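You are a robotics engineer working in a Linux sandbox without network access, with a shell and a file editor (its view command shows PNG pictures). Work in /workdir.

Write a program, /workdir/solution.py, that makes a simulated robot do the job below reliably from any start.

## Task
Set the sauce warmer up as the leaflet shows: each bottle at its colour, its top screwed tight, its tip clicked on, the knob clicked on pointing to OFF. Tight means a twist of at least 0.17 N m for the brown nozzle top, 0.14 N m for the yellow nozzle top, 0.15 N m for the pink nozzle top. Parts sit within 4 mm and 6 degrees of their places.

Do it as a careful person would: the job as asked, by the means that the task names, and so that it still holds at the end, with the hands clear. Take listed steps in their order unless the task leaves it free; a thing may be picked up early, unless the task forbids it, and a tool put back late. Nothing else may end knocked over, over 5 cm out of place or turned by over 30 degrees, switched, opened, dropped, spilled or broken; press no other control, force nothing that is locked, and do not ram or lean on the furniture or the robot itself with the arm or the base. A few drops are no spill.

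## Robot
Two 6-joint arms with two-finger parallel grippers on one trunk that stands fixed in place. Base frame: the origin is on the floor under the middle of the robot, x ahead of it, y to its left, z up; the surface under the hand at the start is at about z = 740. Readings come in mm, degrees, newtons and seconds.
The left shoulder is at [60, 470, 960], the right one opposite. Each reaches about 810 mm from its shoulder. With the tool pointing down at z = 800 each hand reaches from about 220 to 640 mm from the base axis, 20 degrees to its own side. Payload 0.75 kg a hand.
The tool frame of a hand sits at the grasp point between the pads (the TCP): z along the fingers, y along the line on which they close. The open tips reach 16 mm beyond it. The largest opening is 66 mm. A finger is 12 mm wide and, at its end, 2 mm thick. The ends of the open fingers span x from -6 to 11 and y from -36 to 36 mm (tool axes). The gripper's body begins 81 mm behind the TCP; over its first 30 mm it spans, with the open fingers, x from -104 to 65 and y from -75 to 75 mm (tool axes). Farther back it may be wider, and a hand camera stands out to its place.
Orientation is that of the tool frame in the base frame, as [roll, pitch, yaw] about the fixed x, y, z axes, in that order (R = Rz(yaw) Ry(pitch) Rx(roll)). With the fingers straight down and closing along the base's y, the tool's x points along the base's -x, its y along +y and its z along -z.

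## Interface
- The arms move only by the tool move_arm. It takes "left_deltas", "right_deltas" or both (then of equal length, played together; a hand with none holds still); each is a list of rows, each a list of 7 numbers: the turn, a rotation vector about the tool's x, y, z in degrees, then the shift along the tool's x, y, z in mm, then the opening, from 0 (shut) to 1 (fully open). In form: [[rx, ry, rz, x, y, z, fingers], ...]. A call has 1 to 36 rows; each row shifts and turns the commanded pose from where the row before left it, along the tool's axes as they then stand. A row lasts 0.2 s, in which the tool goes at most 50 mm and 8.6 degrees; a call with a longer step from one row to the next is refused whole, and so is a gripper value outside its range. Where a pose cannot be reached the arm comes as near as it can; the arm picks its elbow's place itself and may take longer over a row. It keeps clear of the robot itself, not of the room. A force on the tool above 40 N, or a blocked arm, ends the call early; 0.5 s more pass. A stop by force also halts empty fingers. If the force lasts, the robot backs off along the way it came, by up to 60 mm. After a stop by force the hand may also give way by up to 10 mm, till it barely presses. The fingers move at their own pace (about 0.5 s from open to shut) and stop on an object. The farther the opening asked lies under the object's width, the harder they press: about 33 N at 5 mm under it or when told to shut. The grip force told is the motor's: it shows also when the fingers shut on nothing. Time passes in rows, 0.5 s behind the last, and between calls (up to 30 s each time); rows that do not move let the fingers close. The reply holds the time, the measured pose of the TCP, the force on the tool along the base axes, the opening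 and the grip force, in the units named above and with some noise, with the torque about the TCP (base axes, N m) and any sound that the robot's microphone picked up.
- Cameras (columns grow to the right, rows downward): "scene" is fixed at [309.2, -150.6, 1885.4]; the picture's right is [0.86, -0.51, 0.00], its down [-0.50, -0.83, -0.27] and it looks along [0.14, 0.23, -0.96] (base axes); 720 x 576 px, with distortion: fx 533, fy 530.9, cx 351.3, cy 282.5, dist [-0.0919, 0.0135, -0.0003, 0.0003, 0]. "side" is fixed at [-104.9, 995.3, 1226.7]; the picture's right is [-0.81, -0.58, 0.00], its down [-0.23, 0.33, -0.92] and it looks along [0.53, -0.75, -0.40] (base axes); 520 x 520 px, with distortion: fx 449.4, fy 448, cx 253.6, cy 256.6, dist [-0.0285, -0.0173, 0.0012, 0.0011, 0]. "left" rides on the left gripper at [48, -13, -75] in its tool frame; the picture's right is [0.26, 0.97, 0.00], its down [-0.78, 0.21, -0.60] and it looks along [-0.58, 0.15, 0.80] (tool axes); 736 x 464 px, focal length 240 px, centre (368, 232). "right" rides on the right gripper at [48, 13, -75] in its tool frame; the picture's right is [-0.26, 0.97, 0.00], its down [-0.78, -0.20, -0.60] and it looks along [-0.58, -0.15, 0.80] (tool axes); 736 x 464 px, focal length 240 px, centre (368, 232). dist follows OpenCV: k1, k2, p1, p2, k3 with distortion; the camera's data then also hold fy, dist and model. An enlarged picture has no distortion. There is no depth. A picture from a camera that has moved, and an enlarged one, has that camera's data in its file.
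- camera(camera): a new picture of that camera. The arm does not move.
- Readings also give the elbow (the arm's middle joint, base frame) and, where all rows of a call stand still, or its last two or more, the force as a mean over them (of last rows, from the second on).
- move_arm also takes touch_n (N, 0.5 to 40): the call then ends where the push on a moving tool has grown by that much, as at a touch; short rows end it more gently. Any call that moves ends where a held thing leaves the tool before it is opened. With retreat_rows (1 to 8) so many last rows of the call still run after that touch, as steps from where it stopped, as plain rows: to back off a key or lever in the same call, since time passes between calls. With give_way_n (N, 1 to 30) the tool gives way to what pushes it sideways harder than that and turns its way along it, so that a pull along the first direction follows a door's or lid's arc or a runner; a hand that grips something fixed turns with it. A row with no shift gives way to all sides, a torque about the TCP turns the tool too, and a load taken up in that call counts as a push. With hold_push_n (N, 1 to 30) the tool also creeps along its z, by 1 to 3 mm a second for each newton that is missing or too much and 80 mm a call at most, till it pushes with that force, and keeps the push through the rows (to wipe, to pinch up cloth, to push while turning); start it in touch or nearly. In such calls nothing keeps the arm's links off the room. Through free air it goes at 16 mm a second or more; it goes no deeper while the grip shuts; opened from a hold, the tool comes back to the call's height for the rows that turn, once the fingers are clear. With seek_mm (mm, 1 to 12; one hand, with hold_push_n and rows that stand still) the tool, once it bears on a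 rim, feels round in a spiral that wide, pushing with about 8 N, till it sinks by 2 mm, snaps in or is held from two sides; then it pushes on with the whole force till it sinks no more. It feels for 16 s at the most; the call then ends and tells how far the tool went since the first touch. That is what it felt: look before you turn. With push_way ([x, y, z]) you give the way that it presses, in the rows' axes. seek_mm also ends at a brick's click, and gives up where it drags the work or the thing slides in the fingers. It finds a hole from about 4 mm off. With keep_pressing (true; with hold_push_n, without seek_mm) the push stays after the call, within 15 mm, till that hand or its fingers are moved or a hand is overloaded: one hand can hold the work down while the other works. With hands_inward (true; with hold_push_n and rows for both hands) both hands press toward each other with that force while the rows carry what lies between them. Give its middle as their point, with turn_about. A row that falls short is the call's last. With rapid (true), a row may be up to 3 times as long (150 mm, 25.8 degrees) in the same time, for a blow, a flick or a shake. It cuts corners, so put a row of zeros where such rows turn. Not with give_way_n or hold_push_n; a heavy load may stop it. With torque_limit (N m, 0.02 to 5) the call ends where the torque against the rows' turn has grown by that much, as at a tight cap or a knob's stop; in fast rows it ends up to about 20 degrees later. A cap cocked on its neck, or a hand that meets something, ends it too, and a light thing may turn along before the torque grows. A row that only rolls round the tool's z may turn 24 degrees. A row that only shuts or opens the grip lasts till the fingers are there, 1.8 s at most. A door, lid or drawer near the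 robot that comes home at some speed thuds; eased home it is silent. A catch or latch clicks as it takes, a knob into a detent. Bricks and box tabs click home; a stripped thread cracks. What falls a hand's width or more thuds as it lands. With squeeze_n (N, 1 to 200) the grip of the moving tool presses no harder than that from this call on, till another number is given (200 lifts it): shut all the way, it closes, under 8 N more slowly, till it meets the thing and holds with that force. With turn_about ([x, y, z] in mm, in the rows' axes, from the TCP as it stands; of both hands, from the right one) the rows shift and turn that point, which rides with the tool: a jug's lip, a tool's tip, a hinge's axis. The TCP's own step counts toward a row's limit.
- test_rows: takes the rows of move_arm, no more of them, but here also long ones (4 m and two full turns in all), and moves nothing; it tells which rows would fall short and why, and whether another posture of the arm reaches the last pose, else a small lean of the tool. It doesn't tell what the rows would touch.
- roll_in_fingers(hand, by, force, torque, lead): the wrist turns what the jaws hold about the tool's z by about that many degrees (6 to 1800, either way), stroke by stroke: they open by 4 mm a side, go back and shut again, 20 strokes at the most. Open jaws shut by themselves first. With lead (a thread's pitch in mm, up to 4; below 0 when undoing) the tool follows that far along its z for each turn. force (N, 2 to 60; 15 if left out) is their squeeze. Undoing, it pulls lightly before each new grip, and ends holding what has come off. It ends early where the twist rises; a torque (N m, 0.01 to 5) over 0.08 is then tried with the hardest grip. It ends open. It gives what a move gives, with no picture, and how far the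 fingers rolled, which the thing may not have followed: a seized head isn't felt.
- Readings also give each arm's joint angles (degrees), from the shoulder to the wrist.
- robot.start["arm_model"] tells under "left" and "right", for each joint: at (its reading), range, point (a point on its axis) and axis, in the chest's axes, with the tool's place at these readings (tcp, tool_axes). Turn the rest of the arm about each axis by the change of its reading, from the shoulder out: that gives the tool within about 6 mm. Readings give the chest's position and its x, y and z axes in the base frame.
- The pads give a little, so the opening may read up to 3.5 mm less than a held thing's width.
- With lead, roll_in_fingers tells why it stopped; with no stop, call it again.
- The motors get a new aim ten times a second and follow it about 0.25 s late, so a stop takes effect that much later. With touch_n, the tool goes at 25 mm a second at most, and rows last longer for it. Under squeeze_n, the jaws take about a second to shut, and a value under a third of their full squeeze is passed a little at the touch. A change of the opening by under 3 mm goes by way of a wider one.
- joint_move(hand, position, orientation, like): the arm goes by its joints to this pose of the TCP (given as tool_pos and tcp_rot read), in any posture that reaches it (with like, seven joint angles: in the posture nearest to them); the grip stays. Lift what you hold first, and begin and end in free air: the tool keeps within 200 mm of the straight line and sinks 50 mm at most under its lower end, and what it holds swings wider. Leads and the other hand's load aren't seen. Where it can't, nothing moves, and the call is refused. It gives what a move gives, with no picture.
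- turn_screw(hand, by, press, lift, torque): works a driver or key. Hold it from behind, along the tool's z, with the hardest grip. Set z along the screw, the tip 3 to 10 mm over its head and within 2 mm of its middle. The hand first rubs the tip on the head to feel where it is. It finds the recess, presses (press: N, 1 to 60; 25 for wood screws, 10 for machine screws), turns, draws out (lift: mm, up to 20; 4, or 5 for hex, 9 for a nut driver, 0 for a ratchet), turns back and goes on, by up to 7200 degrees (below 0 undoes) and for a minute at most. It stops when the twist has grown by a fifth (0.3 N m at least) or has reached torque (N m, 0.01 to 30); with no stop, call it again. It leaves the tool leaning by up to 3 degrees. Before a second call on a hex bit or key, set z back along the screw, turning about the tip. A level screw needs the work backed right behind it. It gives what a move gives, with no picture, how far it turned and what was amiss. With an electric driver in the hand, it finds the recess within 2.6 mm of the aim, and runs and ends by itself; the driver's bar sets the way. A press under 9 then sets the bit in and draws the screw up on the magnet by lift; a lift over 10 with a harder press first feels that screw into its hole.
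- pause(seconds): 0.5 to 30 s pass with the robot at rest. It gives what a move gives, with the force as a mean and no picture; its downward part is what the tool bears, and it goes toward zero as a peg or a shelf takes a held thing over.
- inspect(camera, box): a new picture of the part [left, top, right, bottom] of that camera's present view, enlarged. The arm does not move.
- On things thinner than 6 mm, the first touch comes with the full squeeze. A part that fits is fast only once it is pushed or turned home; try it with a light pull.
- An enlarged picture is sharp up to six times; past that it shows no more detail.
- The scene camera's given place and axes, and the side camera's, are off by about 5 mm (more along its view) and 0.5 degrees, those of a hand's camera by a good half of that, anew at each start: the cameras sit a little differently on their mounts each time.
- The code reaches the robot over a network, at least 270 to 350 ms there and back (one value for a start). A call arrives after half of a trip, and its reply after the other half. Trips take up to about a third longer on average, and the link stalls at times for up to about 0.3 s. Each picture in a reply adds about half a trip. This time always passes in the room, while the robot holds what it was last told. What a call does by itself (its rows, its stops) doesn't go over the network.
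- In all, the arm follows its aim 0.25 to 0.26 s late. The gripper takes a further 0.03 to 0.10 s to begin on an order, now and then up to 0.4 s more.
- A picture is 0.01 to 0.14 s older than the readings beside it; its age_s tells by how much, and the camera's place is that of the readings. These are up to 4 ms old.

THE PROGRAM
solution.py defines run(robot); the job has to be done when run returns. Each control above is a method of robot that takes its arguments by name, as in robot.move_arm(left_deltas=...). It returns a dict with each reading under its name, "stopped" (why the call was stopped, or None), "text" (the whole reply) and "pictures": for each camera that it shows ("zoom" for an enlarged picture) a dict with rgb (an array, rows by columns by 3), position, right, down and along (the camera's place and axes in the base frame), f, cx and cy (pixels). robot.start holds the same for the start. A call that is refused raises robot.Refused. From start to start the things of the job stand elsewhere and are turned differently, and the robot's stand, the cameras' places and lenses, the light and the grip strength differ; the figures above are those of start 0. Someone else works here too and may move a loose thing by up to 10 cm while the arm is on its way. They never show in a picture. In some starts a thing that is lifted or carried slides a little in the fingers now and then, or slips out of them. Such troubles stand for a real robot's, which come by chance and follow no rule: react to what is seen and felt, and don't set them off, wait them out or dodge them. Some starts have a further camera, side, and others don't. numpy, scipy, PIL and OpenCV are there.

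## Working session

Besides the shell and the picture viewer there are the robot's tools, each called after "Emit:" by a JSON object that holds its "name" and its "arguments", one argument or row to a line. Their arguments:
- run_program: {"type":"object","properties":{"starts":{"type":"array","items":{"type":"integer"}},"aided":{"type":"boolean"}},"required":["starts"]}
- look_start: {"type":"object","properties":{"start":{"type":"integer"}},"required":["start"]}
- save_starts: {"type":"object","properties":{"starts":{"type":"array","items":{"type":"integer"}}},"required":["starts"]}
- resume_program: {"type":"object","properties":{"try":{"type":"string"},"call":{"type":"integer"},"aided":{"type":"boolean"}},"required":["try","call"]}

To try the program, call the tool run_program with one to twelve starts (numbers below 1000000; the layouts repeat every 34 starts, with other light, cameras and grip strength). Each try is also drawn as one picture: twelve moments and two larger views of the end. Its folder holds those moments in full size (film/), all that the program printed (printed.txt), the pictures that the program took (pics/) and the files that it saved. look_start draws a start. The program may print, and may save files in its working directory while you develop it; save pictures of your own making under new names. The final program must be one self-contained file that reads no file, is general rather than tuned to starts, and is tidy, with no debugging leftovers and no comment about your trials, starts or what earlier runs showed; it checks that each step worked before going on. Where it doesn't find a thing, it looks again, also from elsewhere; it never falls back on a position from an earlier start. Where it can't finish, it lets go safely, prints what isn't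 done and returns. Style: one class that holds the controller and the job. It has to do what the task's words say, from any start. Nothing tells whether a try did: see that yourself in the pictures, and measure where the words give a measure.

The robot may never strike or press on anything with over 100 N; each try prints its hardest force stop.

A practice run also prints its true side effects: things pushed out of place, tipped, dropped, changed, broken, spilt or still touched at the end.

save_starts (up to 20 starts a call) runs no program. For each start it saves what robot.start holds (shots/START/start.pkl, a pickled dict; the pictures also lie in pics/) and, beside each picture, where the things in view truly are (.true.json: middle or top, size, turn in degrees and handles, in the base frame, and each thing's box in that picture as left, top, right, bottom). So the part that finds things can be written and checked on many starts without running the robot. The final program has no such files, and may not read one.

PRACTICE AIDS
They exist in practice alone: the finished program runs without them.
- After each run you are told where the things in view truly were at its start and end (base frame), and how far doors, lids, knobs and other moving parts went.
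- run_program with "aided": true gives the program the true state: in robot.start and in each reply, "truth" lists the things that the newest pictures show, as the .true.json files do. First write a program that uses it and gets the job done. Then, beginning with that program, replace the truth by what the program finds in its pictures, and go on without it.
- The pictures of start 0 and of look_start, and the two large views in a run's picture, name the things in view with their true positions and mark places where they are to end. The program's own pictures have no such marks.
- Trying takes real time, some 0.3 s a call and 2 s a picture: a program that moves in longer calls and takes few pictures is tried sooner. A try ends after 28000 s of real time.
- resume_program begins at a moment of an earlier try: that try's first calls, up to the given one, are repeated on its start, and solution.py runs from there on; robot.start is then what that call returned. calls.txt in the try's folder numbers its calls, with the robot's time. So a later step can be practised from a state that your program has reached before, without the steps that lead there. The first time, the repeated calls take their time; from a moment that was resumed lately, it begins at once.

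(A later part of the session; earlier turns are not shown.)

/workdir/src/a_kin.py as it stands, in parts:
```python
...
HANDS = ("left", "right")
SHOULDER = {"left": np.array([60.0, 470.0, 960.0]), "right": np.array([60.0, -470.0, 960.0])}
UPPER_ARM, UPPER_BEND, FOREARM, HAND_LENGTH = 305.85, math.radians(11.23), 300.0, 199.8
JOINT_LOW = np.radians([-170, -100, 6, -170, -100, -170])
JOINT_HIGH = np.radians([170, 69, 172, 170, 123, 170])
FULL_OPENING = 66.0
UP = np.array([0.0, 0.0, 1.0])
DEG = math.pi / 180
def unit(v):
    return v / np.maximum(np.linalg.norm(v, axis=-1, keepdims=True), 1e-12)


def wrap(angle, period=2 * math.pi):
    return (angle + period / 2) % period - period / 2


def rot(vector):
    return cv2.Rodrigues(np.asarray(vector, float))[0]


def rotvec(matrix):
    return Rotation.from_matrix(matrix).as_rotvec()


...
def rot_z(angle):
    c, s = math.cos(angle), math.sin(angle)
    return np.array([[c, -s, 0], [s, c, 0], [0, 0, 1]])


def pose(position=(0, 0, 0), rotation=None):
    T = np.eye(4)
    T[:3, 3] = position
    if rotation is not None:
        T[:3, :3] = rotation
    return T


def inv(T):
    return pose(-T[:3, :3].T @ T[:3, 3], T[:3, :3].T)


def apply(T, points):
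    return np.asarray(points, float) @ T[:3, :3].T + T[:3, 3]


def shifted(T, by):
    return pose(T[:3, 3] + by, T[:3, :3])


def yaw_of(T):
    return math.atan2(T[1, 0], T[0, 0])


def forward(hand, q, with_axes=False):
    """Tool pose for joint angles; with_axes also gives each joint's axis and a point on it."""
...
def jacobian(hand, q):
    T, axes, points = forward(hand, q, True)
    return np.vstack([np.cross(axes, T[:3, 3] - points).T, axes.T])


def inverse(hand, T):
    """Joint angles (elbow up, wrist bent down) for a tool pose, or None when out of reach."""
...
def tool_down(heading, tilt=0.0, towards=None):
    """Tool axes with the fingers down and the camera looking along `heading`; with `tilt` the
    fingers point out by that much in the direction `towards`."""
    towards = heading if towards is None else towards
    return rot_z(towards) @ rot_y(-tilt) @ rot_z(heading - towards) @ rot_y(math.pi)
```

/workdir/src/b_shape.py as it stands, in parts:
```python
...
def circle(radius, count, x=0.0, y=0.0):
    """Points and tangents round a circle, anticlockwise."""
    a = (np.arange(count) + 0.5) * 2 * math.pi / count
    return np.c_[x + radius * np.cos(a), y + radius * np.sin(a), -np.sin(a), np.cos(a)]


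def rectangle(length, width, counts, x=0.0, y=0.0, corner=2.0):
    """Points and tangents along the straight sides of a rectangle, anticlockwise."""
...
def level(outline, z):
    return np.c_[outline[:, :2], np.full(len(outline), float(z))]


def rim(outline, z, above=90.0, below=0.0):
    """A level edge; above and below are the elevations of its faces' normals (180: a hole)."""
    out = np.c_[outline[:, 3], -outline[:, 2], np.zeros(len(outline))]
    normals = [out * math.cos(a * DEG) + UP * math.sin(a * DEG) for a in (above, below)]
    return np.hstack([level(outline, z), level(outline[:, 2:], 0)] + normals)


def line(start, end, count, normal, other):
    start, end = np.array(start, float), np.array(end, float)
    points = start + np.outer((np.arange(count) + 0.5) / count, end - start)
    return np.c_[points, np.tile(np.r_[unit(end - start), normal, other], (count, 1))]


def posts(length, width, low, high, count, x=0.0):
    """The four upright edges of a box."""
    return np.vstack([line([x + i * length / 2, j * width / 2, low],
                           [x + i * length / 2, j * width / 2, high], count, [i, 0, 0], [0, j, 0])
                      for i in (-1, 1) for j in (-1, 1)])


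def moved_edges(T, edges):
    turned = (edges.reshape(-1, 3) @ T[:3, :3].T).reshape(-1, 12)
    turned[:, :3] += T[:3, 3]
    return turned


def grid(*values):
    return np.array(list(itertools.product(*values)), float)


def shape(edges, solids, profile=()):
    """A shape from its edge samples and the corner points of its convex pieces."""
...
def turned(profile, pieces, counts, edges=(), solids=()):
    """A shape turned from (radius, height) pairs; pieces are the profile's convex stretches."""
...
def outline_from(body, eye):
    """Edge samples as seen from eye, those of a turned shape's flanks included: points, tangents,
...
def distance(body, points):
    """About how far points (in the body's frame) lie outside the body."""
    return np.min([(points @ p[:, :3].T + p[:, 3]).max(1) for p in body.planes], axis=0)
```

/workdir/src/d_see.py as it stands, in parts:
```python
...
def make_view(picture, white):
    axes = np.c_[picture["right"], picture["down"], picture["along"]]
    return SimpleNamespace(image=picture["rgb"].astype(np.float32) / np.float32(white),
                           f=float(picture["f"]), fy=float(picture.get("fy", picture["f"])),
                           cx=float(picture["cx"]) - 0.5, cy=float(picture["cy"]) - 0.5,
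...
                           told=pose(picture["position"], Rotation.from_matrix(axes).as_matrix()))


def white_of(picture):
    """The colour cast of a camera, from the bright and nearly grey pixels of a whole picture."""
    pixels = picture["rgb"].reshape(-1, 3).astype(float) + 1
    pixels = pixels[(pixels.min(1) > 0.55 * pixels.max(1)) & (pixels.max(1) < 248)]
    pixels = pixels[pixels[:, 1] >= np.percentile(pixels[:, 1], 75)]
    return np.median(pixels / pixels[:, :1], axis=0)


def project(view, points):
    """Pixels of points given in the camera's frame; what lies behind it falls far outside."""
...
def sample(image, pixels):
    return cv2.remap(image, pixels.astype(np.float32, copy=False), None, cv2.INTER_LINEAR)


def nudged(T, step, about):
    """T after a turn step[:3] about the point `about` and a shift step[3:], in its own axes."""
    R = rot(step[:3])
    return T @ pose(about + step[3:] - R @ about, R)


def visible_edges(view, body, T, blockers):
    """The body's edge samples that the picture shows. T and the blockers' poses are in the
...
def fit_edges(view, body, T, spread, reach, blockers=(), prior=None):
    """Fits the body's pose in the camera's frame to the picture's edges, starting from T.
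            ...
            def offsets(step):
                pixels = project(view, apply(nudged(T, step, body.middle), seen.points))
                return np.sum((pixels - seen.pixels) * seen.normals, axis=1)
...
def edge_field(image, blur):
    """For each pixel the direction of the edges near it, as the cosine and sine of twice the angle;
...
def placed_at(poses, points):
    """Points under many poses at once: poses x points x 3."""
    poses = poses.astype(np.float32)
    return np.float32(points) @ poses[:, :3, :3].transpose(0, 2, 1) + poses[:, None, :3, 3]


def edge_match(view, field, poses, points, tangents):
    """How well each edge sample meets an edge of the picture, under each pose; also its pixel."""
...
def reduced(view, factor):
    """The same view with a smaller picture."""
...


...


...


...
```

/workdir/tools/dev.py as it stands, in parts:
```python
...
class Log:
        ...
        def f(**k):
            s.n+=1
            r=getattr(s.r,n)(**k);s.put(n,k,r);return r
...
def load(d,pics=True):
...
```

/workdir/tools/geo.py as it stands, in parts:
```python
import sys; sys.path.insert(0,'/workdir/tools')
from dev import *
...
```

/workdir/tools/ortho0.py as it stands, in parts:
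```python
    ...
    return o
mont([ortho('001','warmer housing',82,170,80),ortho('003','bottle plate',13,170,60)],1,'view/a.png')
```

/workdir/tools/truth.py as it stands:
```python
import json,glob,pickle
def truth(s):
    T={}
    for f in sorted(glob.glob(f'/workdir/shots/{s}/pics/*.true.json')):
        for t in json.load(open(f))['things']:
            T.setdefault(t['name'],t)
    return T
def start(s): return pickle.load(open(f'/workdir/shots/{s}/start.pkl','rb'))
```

```bash
cd /workdir
cat > src/c_parts.py <<'E'
from b_shape import *  #DEV


# ----------------------------------------------------------------------------------------------
# The parts, each in its own frame with the origin under its middle. The housing's x runs toward
# the knob and its y toward OFF; the knob's y is its pointer.
# ----------------------------------------------------------------------------------------------
TABLE = 740.0
COLOURS = ("brown", "yellow", "pink")
TIGHT = {"brown": 0.17, "yellow": 0.14, "pink": 0.15}
WELL = np.array([-32.3, 5.9, 20.0])
SHAFT = np.array([119.1, 6.0, 87.0])
HOLE_PITCH = 71.0
NO_POINTS = np.zeros((0, 3))


def described(body, core=NO_POINTS, ring=NO_POINTS, period=None):
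    """Adds points that show the part's colour (core), points beside it that don't (ring), and
    the turn after which it looks the same again (None: it is round)."""
    body.core, body.ring, body.period = core, ring, period
    return body


def housing_shape():
    x, y, _ = WELL
    edges = [rim(rectangle(311.6, 131.4, (36, 18)), 83.7),
             rim(rectangle(226.2, 95.2, (28, 14), x, y), 83.7, below=180),
             rim(rectangle(311.6, 131.4, (16, 8)), 20, above=0),
             rim(circle(7.1, 12, *SHAFT[:2]), 87), posts(311.6, 131.4, 20, 83.7, 7)]
    edges += [rim(rectangle(69, 14.4, (5, 2), -35 + 71.4 * k, -53), 83.7, below=90)
              for k in (-1, 0, 1)]
    walls = [grid((-156, 156), (-66, y - 48), (0, 83.7)), grid((-156, 156), (y + 48, 66), (0, 83.7)),
             grid((-156, x - 113), (-66, 66), (0, 83.7)), grid((x + 113, 156), (-66, 66), (0, 83.7))]
    core = np.vstack([grid((92, 120, 147), (-52, -38, 52), (83.7,)),
                      grid((-130, -80, -30, 20), (60,), (83.7,))])
    return described(shape(edges, walls), core, period=2 * math.pi)


def pan_shape():
    edges = [rim(rectangle(222.8, 92.8, (30, 12), corner=10), 83),
             rim(rectangle(223.5, 93, (12, 5), corner=10), 0, above=0, below=-90),
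             rim(rectangle(220.4, 89.8, (16, 6), corner=10), 1.2, above=180, below=90)]
    walls = [grid((-111.4, 111.4), (45 * s, 46.4 * s), (0, 83)) for s in (-1, 1)]
    walls += [grid((110 * s, 111.4 * s), (-46.4, 46.4), (0, 83)) for s in (-1, 1)]
    return described(shape(edges, walls + [grid((-111, 111), (-46, 46), (0, 1.2))]), period=math.pi)


def plate_shape():
    edges = [rim(rectangle(231.8, 97.9, (24, 10)), 12.2),
             rim(rectangle(231.8, 97.9, (12, 6)), 8.5, above=0, below=-90)]
    edges += [rim(circle(27.1, 24, k * HOLE_PITCH), 12.2, below=180) for k in (-1, 0, 1)]
    solids = [grid((-116, 116), (-49, 49), (8.5, 12.2))]
    for x in (-113.3, 113.3):
        edges += [rim(rectangle(4.6, 31.4, (1, 6), x, corner=1), 32), posts(4.6, 31.4, 12, 32, 3, x)]
        solids.append(grid((x - 2.3, x + 2.3), (-15.7, 15.7), (12, 32)))
    core = grid((-104, -36, 36, 104), (-36, 36), (12.2,))
    ring = np.vstack([grid((-71, 0, 71), (0,), (12.2,)), grid((-60, 60), (-68, 68), (12.2,))])
    return described(shape(edges, solids), core, ring, math.pi)


def leaflet_shape():
    sheet = pose([0, -96, 4.5], rot([60.1 * DEG, 0, 0]))
    edges = [rim(rectangle(421, 300, (30, 20), 0, 150), 0, below=90),
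             rim(rectangle(159, 65, (24, 12), 101, 43), 0, below=90)]
    solid = np.vstack([apply(sheet, grid((-210, 210), (0, 300), (0,))),
                       grid((-210, 210), (-96, 96), (0,))])
    core = apply(sheet, grid((150, 176), (18, 68), (0.5,)))
    return described(shape([moved_edges(sheet, e) for e in edges], [solid]), core,
                     period=2 * math.pi)


def bottle_shape():
    body = turned([(25.9, 0), (25.9, 123), (15.9, 136.5), (15.9, 148.5)], [(0, 2), (2, 3)],
                  [24, 32, 0, 48])
    return described(body, grid((0,), (-17, 0, 17), (25, 70, 112)), grid((0,), (-35, 35), (40, 110)))


def top_shape():
    body = turned([(19.9, 0), (19.9, 16), (8.8, 16), (4.2, 32), (3.1, 32), (3.1, 41.5)],
                  [(0, 1), (2, 3), (4, 5)], [32, 48, 16, 0, 0, 12])
    return described(body, level(circle(13, 8), 12), grid((-8, 8), (-27, 27), (8,)))


def tip_shape():
    body = turned([(6.75, 0), (6.75, 14), (5.1, 18.8)], [(0, 2)], [24, 16, 24])
    return described(body, level(circle(2.5, 4), 11), grid((-3, 3), (-13, 13), (10,)))


def knob_shape():
    body = turned([(16.9, 0), (16.9, 7.5), (15.6, 12)], [(0, 2)], [32, 32, 24],
                  [rim(rectangle(9.6, 28, (4, 12)), 25.5), posts(9.6, 28, 12, 25.5, 3),
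                   rim(rectangle(3, 11, (2, 8), 0, 7.5, 0), 26, below=90)],
                  [grid((-4.8, 4.8), (-14, 14), (12, 25.5))])
    return described(body, level(circle(11, 8), 8), level(circle(26, 8), 8), 2 * math.pi)


SHAPES = {"housing": housing_shape(), "leaflet": leaflet_shape(), "pan": pan_shape(),
          "plate": plate_shape(), "bottle": bottle_shape(), "top": top_shape(),
          "tip": tip_shape(), "knob": knob_shape()}


def kind_of(name):
    return name.split()[-1]


def shape_of(name):
    return SHAPES[kind_of(name)]


def colour_of(name):
    return {"housing": "red", "leaflet": "red", "plate": "black", "knob": "black",
            "pan": None}.get(name, name.split()[0])


# ----------------------------------------------------------------------------------------------
# The hand, in the tool's frame
# ----------------------------------------------------------------------------------------------
MOUNT = {"left": pose([48, -12.7, -75], rot(np.radians([-31.146, -23.976, 72.432]))),
         "right": pose([48, 12.7, -75], rot(np.radians([-25.673, -33.356, 100.788])))}


def fingers_shape(opening):
    edges, solids = [], []
    for s in (-1, 1):
        def at(x, out, z):
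            return [x, s * (opening / 2 + out), z]
        inward = [0, -s, 0]
        edges += [line(at(-2.2, 0.6, 16.7), at(8.6, 0.6, 16.7), 10, inward, [0, 0, 1]),
                  line(at(-2.2, 0.6, 16.7), at(-20.4, 5.6, -34.8), 16, inward, [-1, 0, 0]),
                  line(at(8.6, 0.6, 16.7), at(15.4, 7.3, -34.8), 8, inward, [1, 0, 0]),
                  line(at(7.7, 2.8, 16.7), at(18.2, 25.1, -34.8), 16, [1, 0, 0], [0, s, 0])]
        solids.append(np.array([at(-2.2, 0.6, 16.7), at(8.6, 0.6, 16.7), at(7.7, 2.8, 16.7),
                                at(-28, 10, -60), at(18.5, 11, -60), at(23, 35, -60),
                                at(-25, 33, -60)]))
    return shape(edges, solids)


def hand_balls(opening):
    """Balls (x, y, z, radius) that cover the fingers, the gripper's body and its two cameras."""
    balls = [[x, s * (opening / 2 + out), z, radius] for s in (-1, 1)
             for xs, out, z, radius in (((-1, 3, 7), 1.5, 14, 2), ((-3, 2, 7), 4, 6, 3.5),
                                        ((-5, 1, 7), 7, -4, 5.5), ((-9, 0, 8), 11, -18, 8),
                                        ((-13, -2, 9), 15, -34, 10), ((-19, -4, 11), 20, -52, 13),
                                        ((-14, 10), 20, -72, 15))
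             for x in xs]
    return np.vstack([balls, grid((-18, 4, 26), (-61, -40, -20, 0, 20, 40, 61), (-95,), (16,)),
                      grid((54,), (-13, 13), (-82,), (15,)),
                      grid((-50, -82), (-10, 10), (-116,), (24,)),
                      grid((0,), (0,), (-135, -170, -200), (38,))])
E
cat >> src/d_see.py <<'E'


def colour_map(image, colour):
    """How much each pixel looks like a part of this colour, from 0 to 1."""
    hue, saturation, value = cv2.split(cv2.cvtColor(image + 3, cv2.COLOR_RGB2HSV))
    if colour == "black":
        coarse = cv2.resize(value, (32, 24), interpolation=cv2.INTER_AREA)
        around = cv2.resize(cv2.dilate(coarse, np.ones((5, 5))), value.shape[::-1])
        return np.clip((0.72 - value / around) / 0.2, 0, 1) * np.clip((0.28 - saturation) / 0.12, 0, 1)
    middle, width, pale = {"red": (3, 11, 0.2), "brown": (16, 13, 0.1), "yellow": (39, 14, 0.18),
                           "pink": (-19, 14, 0.15)}[colour]
    return (np.clip((width - np.abs(wrap(hue - middle, 360))) / 5, 0, 1)
            * np.clip((saturation - pale) / 0.15, 0, 1))


def layer(view, zoom, what):
    """The view reduced by about `zoom`, and its edge field (what = None) or a colour's map."""
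    step = int(np.clip(round(-2 * math.log2(zoom)), 0, 8))
    if (step, "view") not in view.layers:
        view.layers[step, "view"] = reduced(view, 2 ** (-step / 2))
    small = view.layers[step, "view"]
    if (step, what) not in view.layers:
        view.layers[step, what] = (colour_map(small.image, what) if what
                                   else edge_field(small.image, 1.0))
    return small, view.layers[step, what]


def free_mask(view, blockers):
    """1 where none of the blockers (poses in the camera's frame) covers the picture."""
    mask = np.ones(view.image.shape[:2], np.float32)
    for body, where, _ in blockers:
        for solid in body.solids:
            pixels = np.clip(project(view, apply(where, solid)), -2e4, 2e4).astype(np.int32)
            cv2.fillConvexPoly(mask, cv2.convexHull(pixels), 0)
    return cv2.erode(mask, np.ones((9, 9)))


def rate(view, name, poses, step, blockers=None):
    """How well the part fits the picture at each pose (camera's frame, about `step` mm apart), and
    how much of it is in view. With blockers the poses lie close together and what hides the part
    is allowed for; without, they may lie anywhere on the table."""
    body, colour = shape_of(name), colour_of(name)
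    core, ring = body.core, body.ring
    if blockers is None:
        eye = [400, 0, 500] if body.profile.size else [0, -300, 3000]
        points, tangents, _, seen, silhouette = outline_from(body, np.array(eye, float))
        seen = np.flatnonzero(silhouette if body.profile.size else seen)
        seen = seen[::math.ceil(len(seen) / (16 if body.profile.size else 48))]
        points, tangents, share = points[seen], tangents[seen], 1.0
        depth = np.percentile(np.linalg.norm(poses[:, :3, 3], axis=1), 20) * 0.8
    else:
        T = poses[len(poses) // 2]
        seen = visible_edges(view, body, T, blockers)
        points, tangents, share = seen.points, seen.tangents, seen.share
        depth = max(apply(T, body.middle)[2], 60)
        if len(points) < 10:
            return np.zeros(len(poses)), np.zeros(len(poses))
    zoom = 1.6 * depth / (step * view.f)
    small, field = layer(view, zoom, None)
    free = cv2.resize(view.free, small.image.shape[1::-1], interpolation=cv2.INTER_AREA)
    match, pixels = edge_match(small, field, poses, points, tangents)
    shown = sample(free, pixels)
    score = np.sum(match * shown, axis=1) / (shown.sum(1) + 2)
    if colour:
        pixels = project(small, placed_at(poses, np.vstack([core, ring])))
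        clear = sample(free, pixels)
        tone = sample(layer(view, zoom, colour)[1], pixels) * clear
        inner, outer = (tone[:, part].sum(1) / (clear[:, part].sum(1) + 0.3)
                        for part in (slice(len(core)), slice(len(core), None)))
        weight = 0.55 if body.profile.size else 0.25
        score = (1 - weight) * score + weight * (inner - 0.7 * outer)
    return score, shown.mean(1) * share


def upright(places):
    """Poses on the table from rows of x, y and yaw."""
    poses = np.tile(np.eye(4, dtype=np.float32), (len(places), 1, 1))
    poses[:, :2, 3], poses[:, 2, 3] = places[:, :2], TABLE
    poses[:, 0, 0] = poses[:, 1, 1] = np.cos(places[:, 2])
    poses[:, 1, 0] = np.sin(places[:, 2])
    poses[:, 0, 1] = -poses[:, 1, 0]
    return poses
E
sed -i 's/^from b_shape import \*  #DEV/from c_parts import *  #DEV/; s/dist=\[float(k) for k in picture.get("dist", ())\]\[:2\],/dist=[float(k) for k in picture.get("dist", ())][:2], layers={},/' src/d_see.py
cat > src/e_ctrl.py <<'E'
from d_see import *  #DEV


# ----------------------------------------------------------------------------------------------
# The controller and the job
# ----------------------------------------------------------------------------------------------
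FRICTION = np.radians([0.10, 0.80, 0.35, 0.10, 0.15, 0.18])   # how far a joint trails its command
SAG = np.radians([0.0, -0.6, -0.4, 0.0, 0.0, 0.0])            # command less reading, at rest
STAND_FRONT, STAND_TOP, WALL = 180.0, 835.0, 850.0
TABLE_AREA = ((225, 800), (-560, 800))
PARK = {"left": pose([270, 520, 1090], tool_down(0)), "right": pose([270, -470, 1090], tool_down(0))}
PARTS = (["pan", "plate"] + [f"{colour} {kind}" for kind in ("bottle", "top", "tip")
                             for colour in COLOURS] + ["knob"])


class SauceWarmerJob:
    """Finds the parts, corrects the arms' readings by what the cameras see, and assembles."""

    def __init__(self, robot):
        self.robot = robot
        self.reading = robot.start
        self.white = {camera: white_of(p) for camera, p in robot.start["pictures"].items()}
        self.offsets = {hand: np.zeros(6) for hand in HANDS}        # true less read joint angles
        self.mounts = {camera: np.zeros(6) for camera in HANDS + ("scene",)}
        self.slack = {hand: np.zeros(6) for hand in HANDS}          # friction taken up, per joint
        self.jaws = {hand: FULL_OPENING for hand in HANDS}          # the opening asked for
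        self.where = {}                                             # part: its pose
        self.held = {}                                              # hand: (part, pose in the tool)
        self.fitted = []                                            # parts in the warmer

    # ------------------------------------------------------------------ readings and plain moves
    def joints(self, hand):
        """The arm's true joint angles."""
        read = np.radians(self.reading[hand + "_joint angles"])[[0, 1, 3, 4, 5, 6]]
        read *= [-1, 1, 1, -1, 1, -1] if hand == "left" else 1
        J = jacobian(hand, read)[:3]
        miss = self.reading[hand + "_tool_pos"] - forward(hand, read)[:3, 3]
        return read + J.T @ np.linalg.solve(J @ J.T + 1e3 * np.eye(3), miss) + self.offsets[hand]

    def tool(self, hand):
        return forward(hand, self.joints(hand))

    def opening(self, hand):
        return self.reading[hand + "_opening"]

    def send(self, hand, steps, **options):
        """Plays steps (a turn in degrees and a shift, in the tool's axes); tells why it stopped."""
        rows = [[float(v) for v in step] + [self.jaws[hand] / FULL_OPENING] for step in steps]
        for first in range(0, len(rows), 36):
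            self.reading = self.robot.move_arm(**{hand + "_deltas": rows[first:first + 36]}, **options)
            if self.reading["stopped"]:
                break
        return self.reading["stopped"]

    def follow(self, hand, path, rest=2, **options):
        """Moves through joint angles, a row each, with every joint led by its friction."""
        before = self.joints(hand)
        aims = [forward(hand, before - self.offsets[hand] + SAG + self.slack[hand])]
        for q in path:
            taken_up = 1 - np.exp(-np.abs(q - before) / (0.12 * DEG))
            self.slack[hand] += (FRICTION * np.sign(q - before) - self.slack[hand]) * taken_up
            aims.append(forward(hand, q - self.offsets[hand] + SAG + self.slack[hand]))
            before = q
        steps = []
        for a, b in zip(aims, aims[1:]):
            step = inv(a) @ b
            turn, shift = rotvec(step[:3, :3]), step[:3, 3]
            count = int(max(np.linalg.norm(turn) / (8.5 * DEG), np.linalg.norm(shift) / 49)) + 1
            steps += [np.r_[turn / DEG, rot(-turn * k / count) @ shift] / count for k in range(count)]
        return self.send(hand, steps + [np.zeros(6)] * rest, **options)

    def set_jaws(self, hand, opening, **options):
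        self.jaws[hand] = min(opening, FULL_OPENING)
        self.send(hand, np.zeros((3, 6)), **options)

    @staticmethod
    def straight(hand, start, goal, count):
        """Joint angles along the straight line between two poses (None where out of reach)."""
        turn = rotvec(start[:3, :3].T @ goal[:3, :3])
        return [inverse(hand, pose(start[:3, 3] + s * (goal[:3, 3] - start[:3, 3]),
                                   start[:3, :3] @ rot(s * turn)))
                for s in np.arange(1, count + 1) / count]

    def glide(self, hand, goal, pace=12.0, **options):
        """Moves the tool straight to a pose, `pace` mm a row."""
        start = self.tool(hand)
        step = inv(start) @ goal
        length = max(np.linalg.norm(step[:3, 3]), 150 * np.linalg.norm(rotvec(step[:3, :3])))
        path = self.straight(hand, start, goal, int(length / pace) + 1)
        return self.follow(hand, [q for q in path if q is not None], **options)

    def settle(self, hand, goal, within=0.7, height=2.0, tries=5):
        """Corrects the tool's pose until it reads right, leaving small errors to the light joints."""
        for attempt in range(tries + 1):
            q = self.joints(hand)
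            now = forward(hand, q)
            miss = np.r_[goal[:3, 3] - now[:3, 3], rotvec(goal[:3, :3] @ now[:3, :3].T)]
            self.trace("settle", miss[:3], miss[3:] / DEG)  #DEV
            level_right = abs(miss[2]) < height and np.linalg.norm(miss[3:]) < (0.6 + within / 2) * DEG
            if (level_right and np.linalg.norm(miss[:2]) < within) or attempt == tries:
                break
            weights = np.r_[3, 3, 0.6, [2 / DEG] * 3]
            moving = [0, 3, 4, 5] if level_right and np.linalg.norm(miss[:2]) < 2.5 else list(range(6))
            J = jacobian(hand, q)[:, moving] * weights[:, None]
            q[moving] += np.linalg.solve(J.T @ J + np.eye(len(moving)) * (0.3 / DEG) ** 2,
                                         J.T @ (miss * weights))
            if self.follow(hand, [q], rest=1):
                break
        return np.linalg.norm(miss[:2])

    # ------------------------------------------------------------------ clear paths
    def reach(self, hand, T, bend=28.0):
        """Joint angles for a pose that lies well within the arm's range, else None."""
        q = inverse(hand, T)
        if q is None or q[2] - UPPER_BEND < bend * DEG or q[4] < 14 * DEG:
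            return None
        read = q - self.offsets[hand]
        return q if np.all((read > JOINT_LOW) & (read < JOINT_HIGH)) else None

    def arm_balls(self, hand, q, opening, load=None):
        """Balls round the arm, the hand and its load (a part and its pose in the tool)."""
        T, _, points = forward(hand, q, True)
        balls = hand_balls(opening)
        if load:
            body = shape_of(load[0])
            skin = apply(load[1], np.vstack([body.corners[::2], body.edges[::4, :3]]))
            balls = np.vstack([balls, np.c_[skin, np.ones(len(skin))]])
        forearm = points[2] + np.outer(np.linspace(0, 0.9, 7), points[3] - points[2])
        return np.vstack([np.c_[apply(T, balls[:, :3]), balls[:, 3]], np.c_[forearm, np.full(7, 34)]])

    def clearance(self, balls, ignore=(), where=None):
        """The least gap between balls and the things round them, the table's top aside."""
        points, radii = balls[:, :3], balls[:, 3]
        gap = np.min(np.minimum(np.maximum(points[:, 0] - STAND_FRONT, points[:, 2] - STAND_TOP),
                                WALL - points[:, 0]) - radii)
        for name, T in (where or self.where).items():
            if name not in ignore:
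                body = shape_of(name)
                local = (points - T[:3, 3]) @ T[:3, :3]
                near = np.linalg.norm(local - body.middle, axis=1) - radii - body.bound < min(gap, 60)
                if near.any():
                    gap = min(gap, np.min(distance(body, local[near]) - radii[near]))
        return min(gap, 60.0)

    def raised(self, hand, T, height):
        """The pose lifted to a height, and drawn in toward the shoulder as far as that needs."""
        inward = unit((SHOULDER[hand] - T[:3, 3]) * [1, 1, 0])
        for pull in range(0, 300, 10):
            lifted = shifted(T, UP * max(height - T[2, 3], 0) + inward * pull)
            if height <= T[2, 3] or self.reach(hand, lifted, 20) is not None:
                return lifted
        return T

    def route(self, hand, goal):
        """Joint angles up, across and down to the goal, no higher than it takes to keep clear."""
        start = self.tool(hand)
        opening = max(self.jaws[hand], self.opening(hand))

        def gap_at(q):
            return self.clearance(self.arm_balls(hand, q, opening, self.held.get(hand)))

        ends = [(T[:3, 3], gap_at(q)) for T, q in ((start, self.joints(hand)),
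                                                   (goal, inverse(hand, goal)))]
        best = (-np.inf, None)
        for height in np.arange(min(start[2, 3], goal[2, 3]), 1200, 30):
            first, last = self.raised(hand, start, height), self.raised(hand, goal, height)
            up, down = (self.straight(hand, a, b, int(np.linalg.norm((a - b)[:3, 3]) / 15) + 1)
                        for a, b in ((start, first), (last, goal)))
            if any(q is None for q in up + down):
                continue
            across = inverse(hand, last) - up[-1]
            count = int(np.max(np.abs(across) * [600, 600, 400, 200, 200, 120]) / 15) + 1
            path = up + [up[-1] + across * k / count for k in range(1, count + 1)] + down
            worst = 0.0
            for q in path:
                at = forward(hand, q)[:3, 3]
                wanted = min([25.0] + [min(gap, 8) - 1 + 0.3 * np.linalg.norm((at - end)[:2])
                                       for end, gap in ends])
                worst = min(worst, gap_at(q) - wanted)
                if worst <= best[0]:
                    break
            best = max(best, (worst, path), key=lambda pair: pair[0])
            if worst >= 0:
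                break
        if best[0] < -15:
            raise RuntimeError(f"the {hand} arm has no clear way")
        return np.array([self.joints(hand)] + best[1])

    def travel(self, hand, goal, pace=42.0):
        """Takes the tool to a pose by a clear route, starting and stopping gently."""
        other = HANDS[hand == "left"]
        if goal is not PARK[hand] and np.linalg.norm((self.tool(other) - PARK[other])[:3, 3]) > 60:
            self.travel(other, PARK[other])
        path = self.route(hand, goal)
        poses = [forward(hand, q) for q in path]
        rows = np.cumsum([0] + [max(np.linalg.norm((a - b)[:3, 3]) / pace, 1e-6,
                                    np.linalg.norm(rotvec(a[:3, :3].T @ b[:3, :3])) / (8.2 * DEG))
                                for a, b in zip(poses, poses[1:])])
        count = math.ceil(rows[-1]) + 3
        speeds = np.minimum(1, np.minimum(np.arange(1, count + 1) / 3, np.arange(count, 0, -1) / 4) ** 1.3)
        times = np.cumsum(speeds) / speeds.sum() * rows[-1]
        stopped = self.follow(hand, np.array([np.interp(times, rows, angles) for angles in path.T]).T)
        if stopped:
            raise RuntimeError(f"the {hand} arm was stopped: {stopped}")
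E
cat > src/f_look.py <<'E'
from e_ctrl import *  #DEV
class SauceWarmerJob(SauceWarmerJob):  #DEV

    # ------------------------------------------------------------------ looking
    def look(self, camera, around=None):
        """A new view; `around` (points in the base frame) asks for an enlarged one of them."""
        if around is None:
            picture = self.robot.camera(camera=camera)["pictures"][camera]
        else:
            whole = make_view(self.robot.start["pictures"][camera], 1)
            whole.camera, whole.read = camera, self.joints(camera) - self.offsets[camera]
            size = np.array(whole.image.shape[1::-1])
            pixels = np.clip(project(whole, apply(inv(self.eye(whole)), around)), 0, size)
            half = size / 2 * np.clip(np.max((np.ptp(pixels, axis=0) + 24) / size), 1 / 5, 0.95)
            middle = np.clip((pixels.min(0) + pixels.max(0)) / 2, half, size - half)
            box = [int(v) for v in np.r_[middle - half, middle + half]]
            picture = self.robot.inspect(camera=camera, box=box)["pictures"]["zoom"]
        view = make_view(picture, self.white[camera])
        view.camera, view.read = camera, None
        if camera in HANDS:
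            view.read = inverse(camera, view.told @ inv(MOUNT[camera]))
            view.fingers = fingers_shape(self.opening(camera))
        view.free = free_mask(view, self.own_fingers(view))
        return view

    def mount(self, camera):
        return nudged(MOUNT[camera], self.mounts[camera], np.zeros(3))

    def eye(self, view):
        """Where the camera truly was."""
        if view.camera in HANDS:
            return forward(view.camera, view.read + self.offsets[view.camera]) @ self.mount(view.camera)
        return nudged(view.told, self.mounts[view.camera], np.zeros(3))

    def own_fingers(self, view):
        return [(view.fingers, inv(self.mount(view.camera)), 1.5)] if view.camera in HANDS else []

    def blockers(self, view, name):
        """All that may hide a part in this view, in the camera's frame."""
        back = inv(self.eye(view))
        found = self.own_fingers(view)
        found += [(shape_of(other), back @ T, -0.5 if other in self.fitted + ["housing"] else 1.5)
                  for other, T in self.where.items() if other != name]
        if self.held.get(view.camera, (name,))[0] != name:
            other, grip = self.held[view.camera]
            found.append((shape_of(other), inv(self.mount(view.camera)) @ grip, 1.5))
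        return found

    def rate_places(self, name, views, places, step, exact):
        """How well the part, standing at each place (x, y, yaw), fits all the views together."""
        total, weights = np.zeros(len(places)), np.zeros(len(places))
        for view in views:
            eye = self.eye(view)
            blockers = self.blockers(view, name) if exact else None
            if shape_of(name).profile.size and not exact:
                places = np.c_[places[:, :2], np.arctan2(*(eye[:2, 3] - places[:, :2]).T[::-1])]
            poses = np.float32(inv(eye)) @ upright(places)
            pixels = project(view, placed_at(poses, shape_of(name).middle[None])[:, 0])
            inside = np.abs(pixels / view.image.shape[1::-1] - 0.5).max(1) < 0.6
            inside = np.flatnonzero(inside | (exact and inside.any()))
            for first in range(0, len(inside), 8000):
                some = inside[first:first + 8000]
                score, shown = rate(view, name, poses[some], step, blockers)
                total[some] += score * shown ** 2
                weights[some] += shown ** 2
        return total / (weights + 0.15 + 0.04 * len(views))

    def search(self, name, views, area=TABLE_AREA):
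        """The likeliest pose of a part that stands on the table within an area, and its score."""
        body = shape_of(name)
        step = float(np.clip(body.radius / 3.5, 4, 12 if body.radius > 150 else 10))
        turn = 1.3 * step / body.radius
        yaws = [0.0] if body.profile.size else np.arange(0, body.period, turn)
        if name == "leaflet":
            yaws = np.arange(-120 * DEG, -60 * DEG, turn)
        places = np.stack(np.meshgrid(*(np.arange(*span, step) for span in area), yaws), -1).reshape(-1, 3)
        for other, T in self.where.items():
            if other != name:
                feet = apply(inv(T), level(places, TABLE))
                span = np.abs(shape_of(other).corners).max(0) * (0.8 if shape_of(other).profile.size else 1)
                places = places[np.any(np.abs(feet) > span, axis=1)]
        scores = self.rate_places(name, views, places, step, False)
        near = np.linspace(-1, 1, 7)
        turns = (np.arange(-15, 16) * 12 * DEG if name == "knob"
                 else near * turn if body.period else [0.0])
        best = (0.0, None)
        for _ in range(6):
            place = places[scores.argmax()]
            same = np.linalg.norm(places[:, :2] - place[:2], axis=1) < 3 * step
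            scores[same & (np.abs(wrap(places[:, 2] - place[2], body.period or 1)) < 3 * turn)] = -1
            close = place + grid(near * step, near * step, turns)
            rated = self.rate_places(name, views, close, step / 2.5, True)
            if rated.max() > best[0]:
                best = (float(rated.max()), upright(close)[rated.argmax()].astype(float))
        self.trace("search", name, round(best[0], 2), best[1])  #DEV
        return best

    # ------------------------------------------------------------------ survey and calibration
    def calibrate(self, sightings, fingers):
        """Finds the joints' offsets, the cameras' mounts and the parts' places that agree best with
        the sightings (view, part, its fit) and with where each hand's camera sees its fingers."""
        names = sorted({name for _, name, _ in sightings})
        places = {name: self.where[name] for name in names}
        noise = np.diag(np.r_[[0.15 * DEG] * 3, [0.5] * 3] ** 2)

        def root(information):
            values, vectors = np.linalg.eigh(np.linalg.solve(np.eye(6) + information @ noise, information))
            return (vectors * np.sqrt(np.maximum(values, 0))).T

        roots = [root(fit.information) for _, _, fit in sightings]
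        finger_roots = {hand: 3 * root(fit.information) for hand, fit in fingers.items()}
        offset = np.radians([1.2, 0.6, 0.8, 3, 1.5, 3])
        mount = np.r_[[0.2 * DEG] * 3, [2.5] * 3]
        scale = np.r_[offset, offset, mount, mount, [0.4 * DEG] * 3, 4, 4, 8,
                      np.tile([0.3, 30, 30], len(names))]

        def misfit(fit, expected, about):
            D = inv(fit.pose) @ expected
            return np.r_[(D[[2, 0, 1], [1, 2, 0]] - D[[1, 2, 0], [2, 0, 1]]) / 2, apply(D, about) - about]

        def residuals(x):
            values = x * scale
            self.offsets = dict(zip(HANDS, values[:12].reshape(2, 6)))
            self.mounts = dict(zip(HANDS + ("scene",), values[12:30].reshape(3, 6)))
            for name, (yaw, dx, dy) in zip(names, values[30:].reshape(-1, 3)):
                turn = rot_z(yaw if shape_of(name).period else 0)
                self.where[name] = places[name] @ pose([dx, dy, 0], turn)
            backs = {id(view): view for view, _, _ in sightings}
            backs = {key: inv(self.eye(view)) for key, view in backs.items()}
            misses = [R @ misfit(fit, backs[id(view)] @ self.where[name], shape_of(name).middle)
                      for R, (view, name, fit) in zip(roots, sightings)]
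            misses += [finger_roots[hand] @ misfit(fit, inv(self.mount(hand)), fit.about)
                       for hand, fit in fingers.items()]
            misses = np.array(misses)
            sizes = np.sum(misses ** 2, axis=1, keepdims=True) / 9 + 1e-9
            return np.r_[(misses * np.sqrt(np.log1p(sizes) / sizes)).ravel(), x]

        start = np.concatenate(list(self.offsets.values()) + list(self.mounts.values())
                               + [np.zeros(3 * len(names))]) / scale
        result = least_squares(residuals, start, method="lm", max_nfev=25 * len(start), ftol=1e-4)
        residuals(result.x)
        self.trace("calibrate", len(sightings), round(result.cost, 1), *[np.degrees(v) for v in self.offsets.values()], *[v[3:] for v in self.mounts.values()])  #DEV

    def fit_fingers(self, views):
        """Where the open fingers stand in a hand's camera: they alone stay sharp in the mean picture."""
        view = SimpleNamespace(**{**vars(views[0]), "image": sum(v.image for v in views) / len(views)})
        nominal = inv(MOUNT[view.camera])
        fits = [fit_edges(view, view.fingers, nominal @ pose(shift), np.r_[[0.25 * DEG] * 3, 4, 4, 4],
                          6, prior=nominal) for shift in grid((-3, 0, 3), (-3, 0, 3), (0,))]
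        fit = max(fits, key=lambda f: f.support)
        fit.about = view.fingers.middle
        back = nominal @ inv(fit.pose)
        self.mounts[view.camera] = np.r_[rotvec(back[:3, :3]), back[:3, 3]]
        self.trace("fingers", view.camera, fit.support, back[:3, 3])  #DEV
        return fit

    def first_sighting(self, view):
        """Finds the housing in the view of a hand whose true turn isn't known yet."""
        tool = forward(view.camera, view.read)
        turns = Rotation.from_rotvec(grid(*[np.arange(-9, 9.1, 1.2) * DEG] * 2, np.arange(-9, 10, 1.5) * DEG))
        poses = np.tile(np.eye(4), (len(turns), 1, 1))
        poses[:, :3, :3] = turns.as_matrix()
        poses[len(poses) // 2] = np.eye(4)
        poses = inv(self.mount(view.camera)) @ poses @ (inv(tool) @ self.where["housing"])
        score, shown = rate(view, "housing", poses, 7, self.own_fingers(view))
        fits = [fit_edges(view, SHAPES["housing"], poses[k], np.r_[[0.05] * 3, [15] * 3], 7,
                          self.own_fingers(view)) for k in np.argsort(-score * shown ** 0.3)[:16:2]]
        return max(fits, key=lambda f: f.support)

    def sightings(self, views, names, reach):
        found = []
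        for view, name in itertools.product(views, names):
            T = inv(self.eye(view)) @ self.where[name]
            if T[2, 3] > 50 and shape_of(name).radius * view.f > 7 * np.linalg.norm(T[:3, 3]):
                fit = fit_edges(view, shape_of(name), T, np.r_[[reach * 0.3 * DEG] * 3, [reach] * 3],
                                reach, self.blockers(view, name))
                if fit.support > 0.5 and fit.share > 0.5:
                    found.append((view, name, fit))
        return found

    def vantage(self, hand, point, distance_from, swing=0.0, lowest=0.0):
        """A clear pose from which the hand's camera sees a point, as nearly from above as may be."""
        heading = math.atan2(*(point - SHOULDER[hand])[1::-1])
        for back, tilt in itertools.product(distance_from + np.arange(0, 400, 50), range(0, 56, 8)):
            R = tool_down(heading + swing, tilt * DEG, heading)
            T = pose(point - back * R[:, 2], R)
            q = self.reach(hand, T, 35)
            if (q is not None and T[2, 3] > lowest
                    and self.clearance(self.arm_balls(hand, q, FULL_OPENING, self.held.get(hand))) > 25):
                return T
        raise RuntimeError(f"the {hand} hand finds no place to look from")

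    def tour(self, hand, shift=(0, 0, 0)):
        """Views of the hand's half of the table."""
        side = 1 if hand == "left" else -1
        middle = 70 if hand == "left" else -20
        views = []
        for x, y, z, heading, tilt in ((330, 20, 1030, -25, 0), (400, 0, 1060, -5, 24),
                                       (490, 130, 1070, -75, 14), (430, 250, 1070, 0, 26),
                                       (480, 340, 1050, 50, 4), (340, 290, 1030, 0, 0)):
            y += middle + (110 if hand == "left" and y > 200 else 0)
            self.travel(hand, pose(np.array([x, side * y, z]) + shift,
                                   tool_down(side * heading * DEG, tilt * DEG)))
            views.append(self.look(hand))
        return views

    def survey(self):
        """Finds all parts, and with them the errors of the arms' readings and the cameras' mounts."""
        for hand in HANDS:
            self.travel(hand, PARK[hand])
        views = [self.look("scene")]
        score, housing = self.search("housing", views)
        self.where["housing"] = housing
        fingers, first = {}, self.sightings(views, ["housing"], 6)
        for hand in HANDS[::-1]:
            own = []
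            for swing, back in ((-30, 230), (25, 260)):
                self.travel(hand, self.vantage(hand, apply(housing, [0, 0, 84]), back, swing * DEG, 1020))
                own.append(self.look(hand))
            own += self.tour(hand)
            fingers[hand] = self.fit_fingers(own)
            for view in own:
                view.free = free_mask(view, self.own_fingers(view))
            fits = [(view, "housing", self.first_sighting(view)) for view in own[:4]]
            self.trace("first", hand, np.array([[f.support, f.share] for _, _, f in fits]).ravel())  #DEV
            first += [entry for entry in fits if entry[2].support > 0.5 and entry[2].share > 0.4]
            views += own
        self.calibrate(first, fingers)
        large = ["leaflet", "plate", "pan"] + [f"{colour} bottle" for colour in COLOURS[::-1]]
        middling = [f"{colour} top" for colour in COLOURS[::-1]] + ["knob"]
        for names, reach in ((large, 7), (middling, 4), ([f"{c} tip" for c in COLOURS[::-1]], 0)):
            for name in names:
                score, T = self.search(name, views)
                if score > 0.25:
                    self.where[name] = T
            if reach:
                self.calibrate(self.sightings(views, list(self.where), reach), fingers)
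        self.views = views  #DEV
E
cat > tools/devjob.py <<'E'
import sys; sys.path.insert(0,'/workdir/tools')
from dev import *
import glob,importlib,os
M=importlib.import_module(os.path.basename(sorted(glob.glob('/workdir/src/[a-z]_*.py'))[-1])[:-3])
globals().update({k:v for k,v in vars(M).items() if not k.startswith('__') and k!='run'})
np.set_printoptions(precision=1,suppress=True,linewidth=250)
TN={'warmer housing':'housing','water pan':'pan','bottle plate':'plate','thermostat knob':'knob','leaflet':'leaflet'}
for c in COLOURS: TN.update({c+' squeeze bottle':c+' bottle',c+' nozzle top':c+' top',c+' tip cap':c+' tip'})
def fmt(a):
    if isinstance(a,np.ndarray):
        if a.shape==(4,4): return '<%.1f %.1f %.1f y%.1f t%.1f>'%(*a[:3,3],yaw_of(a)/DEG,math.acos(min(1,abs(a[2,2])))/DEG)
        return '['+' '.join('%.*f'%(2 if abs(a).max()<1.5 else 1,x) for x in a.ravel())+']' if a.size else '[]'
    return '%.2f'%a if isinstance(a,(float,np.floating)) else str(a)
class Dev(SauceWarmerJob):
    def trace(s,*a): print('%4d %6.1f'%(getattr(s.robot,'n',0),s.reading['clock']),*map(fmt,a),flush=True)
    def save(s,tag):
        pickle.dump(({k:v for k,v in vars(s).items() if k not in('robot','views')},s.robot.n,s.robot.start),open(f'state_{tag}.pkl'.replace(' ','_'),'wb'));s.trace('SAVED',tag)
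    @classmethod
    def resume(c,robot,path):
        d,n,st=pickle.load(open(path,'rb'));s=c.__new__(c);vars(s).update(d);s.robot=Log(robot);s.robot.n=n;s.robot.start=st
        print('resumed',path,robot.start.get('clock'),s.reading['clock']);return s
    def compare(s,things):
        out=[]
        for t in things:
            n=TN[t['name']]
            if n not in s.where: out.append(n+' MISSING');continue
            T=s.where[n];b=shape_of(n);d=apply(T,b.middle)-t['centre']
            out.append(n[:2]+n.split()[-1][:3]+'(%.0f,%.0f'%tuple(d[:2])+(',%.0fd'%(wrap(yaw_of(T)-t['yaw']*DEG,b.period)/DEG) if b.period else '')+')')
        print('ERR',*out)
E
cat > solution.py <<'E'
import sys; sys.path.insert(0,'/workdir/tools')
from devjob import *
def run(robot):
    from truth import truth
    j=Dev(Log(robot));t=time.time();j.survey();j.save('survey')
    j.compare(truth(int(os.getcwd().split('start')[-1])%34).values());print(time.time()-t,time.process_time())
E
python3 - <<'E'
import sys; sys.path.insert(0,'/workdir/tools')
from devjob import *
from truth import *
for s in range(0,34,3):
    j=Dev(SimpleNamespace(start=start(s),camera=lambda camera:start(s)));t=time.time();v=j.look('scene');j.search('housing',[v]);print(s,truth(s)['warmer housing']['centre'],truth(s)['warmer housing']['yaw'],round(time.time()-t,1))
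j.look=lambda h:0
j.travel=lambda h,T:print(h,fmt(T),j.reach(h,T) is not None and fmt(j.reach(h,T)/DEG))
j.tour('left');j.tour('right');[j.travel(h,PARK[h]) for h in HANDS]
E
```

```text
   0    0.0 search housing 0.44 <485.0 168.0 740.0 y-90.9 t0.0>
0 [480.0, 181.0, 788.0] -91.0 1.3
   0    0.0 search housing 0.52 <457.0 108.0 740.0 y-82.1 t0.0>
3 [463.0, 101.0, 788.0] -82.0 1.2
   0    0.0 search housing 0.53 <489.0 104.0 740.0 y-85.6 t0.0>
6 [495.0, 105.0, 788.0] -86.0 1.2
   0    0.0 search housing 0.56 <497.0 212.0 740.0 y-89.1 t0.0>
9 [503.0, 217.0, 788.0] -88.0 1.2
   0    0.0 search housing 0.49 <457.0 220.0 740.0 y-96.2 t0.0>
12 [455.0, 212.0, 788.0] -95.0 1.2
   0    0.0 search housing 0.59 <549.0 152.0 740.0 y-96.2 t0.0>
15 [544.0, 157.0, 788.0] -95.0 1.2
   0    0.0 search housing 0.50 <465.0 96.0 740.0 y-89.1 t0.0>
18 [472.0, 107.0, 788.0] -89.0 1.2
   0    0.0 search housing 0.36 <497.0 216.0 740.0 y-92.6 t0.0>
21 [496.0, 221.0, 788.0] -94.0 1.1
   0    0.0 search housing 0.57 <425.0 232.0 740.0 y-90.9 t0.0>
24 [416.0, 221.0, 788.0] -90.0 1.1
   0    0.0 search housing 0.34 <437.0 172.0 740.0 y5.3 t0.0>
27 [432.0, 193.0, 788.0] -176.0 1.1
   0    0.0 search housing 0.51 <569.0 148.0 740.0 y-87.4 t0.0>
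30 [563.0, 154.0, 788.0] -88.0 1.2
   0    0.0 search housing 0.55 <513.0 156.0 740.0 y-96.2 t0.0>
33 [507.0, 137.0, 788.0] -96.0 1.2
left <330.0 90.0 1030.0 y155.0 t0.0> [-54.6 21.7 65.7 0.0 92.5 -29.6]
left <400.0 70.0 1060.0 y175.0 t24.0> [-56.6 23.0 61.3 18.8 80.7 -52.2]
left <490.0 200.0 1070.0 y105.0 t14.0> [-28.1 24.5 54.8 -10.2 91.0 45.8]
left <430.0 430.0 1070.0 y180.0 t26.0> [-8.1 -13.9 107.0 4.0 61.2 -9.2]
left <480.0 520.0 1050.0 y-130.0 t4.0> [5.5 10.4 78.6 2.8 88.1 -44.6]
left <340.0 470.0 1030.0 y180.0 t0.0> [0.0 -14.6 111.4 0.0 83.2 0.0]
right <330.0 0.0 1030.0 y-155.0 t0.0> False
right <400.0 20.0 1060.0 y-175.0 t24.0> False
right <490.0 -110.0 1070.0 y-105.0 t14.0> False
right <430.0 -230.0 1070.0 y180.0 t26.0> [40.4 2.1 89.4 -17.7 69.0 43.9]
right <480.0 -320.0 1050.0 y130.0 t4.0> [21.4 16.4 70.1 -3.8 92.2 71.2]
right <340.0 -270.0 1030.0 y180.0 t0.0> [35.5 -2.6 98.8 -0.0 83.8 35.5]
left <270.0 520.0 1090.0 y180.0 t0.0> [13.4 -26.8 110.1 -0.0 96.7 13.4]
right <270.0 -470.0 1090.0 y180.0 t0.0> [0.0 -27.9 110.9 0.0 97.0 0.0]
```

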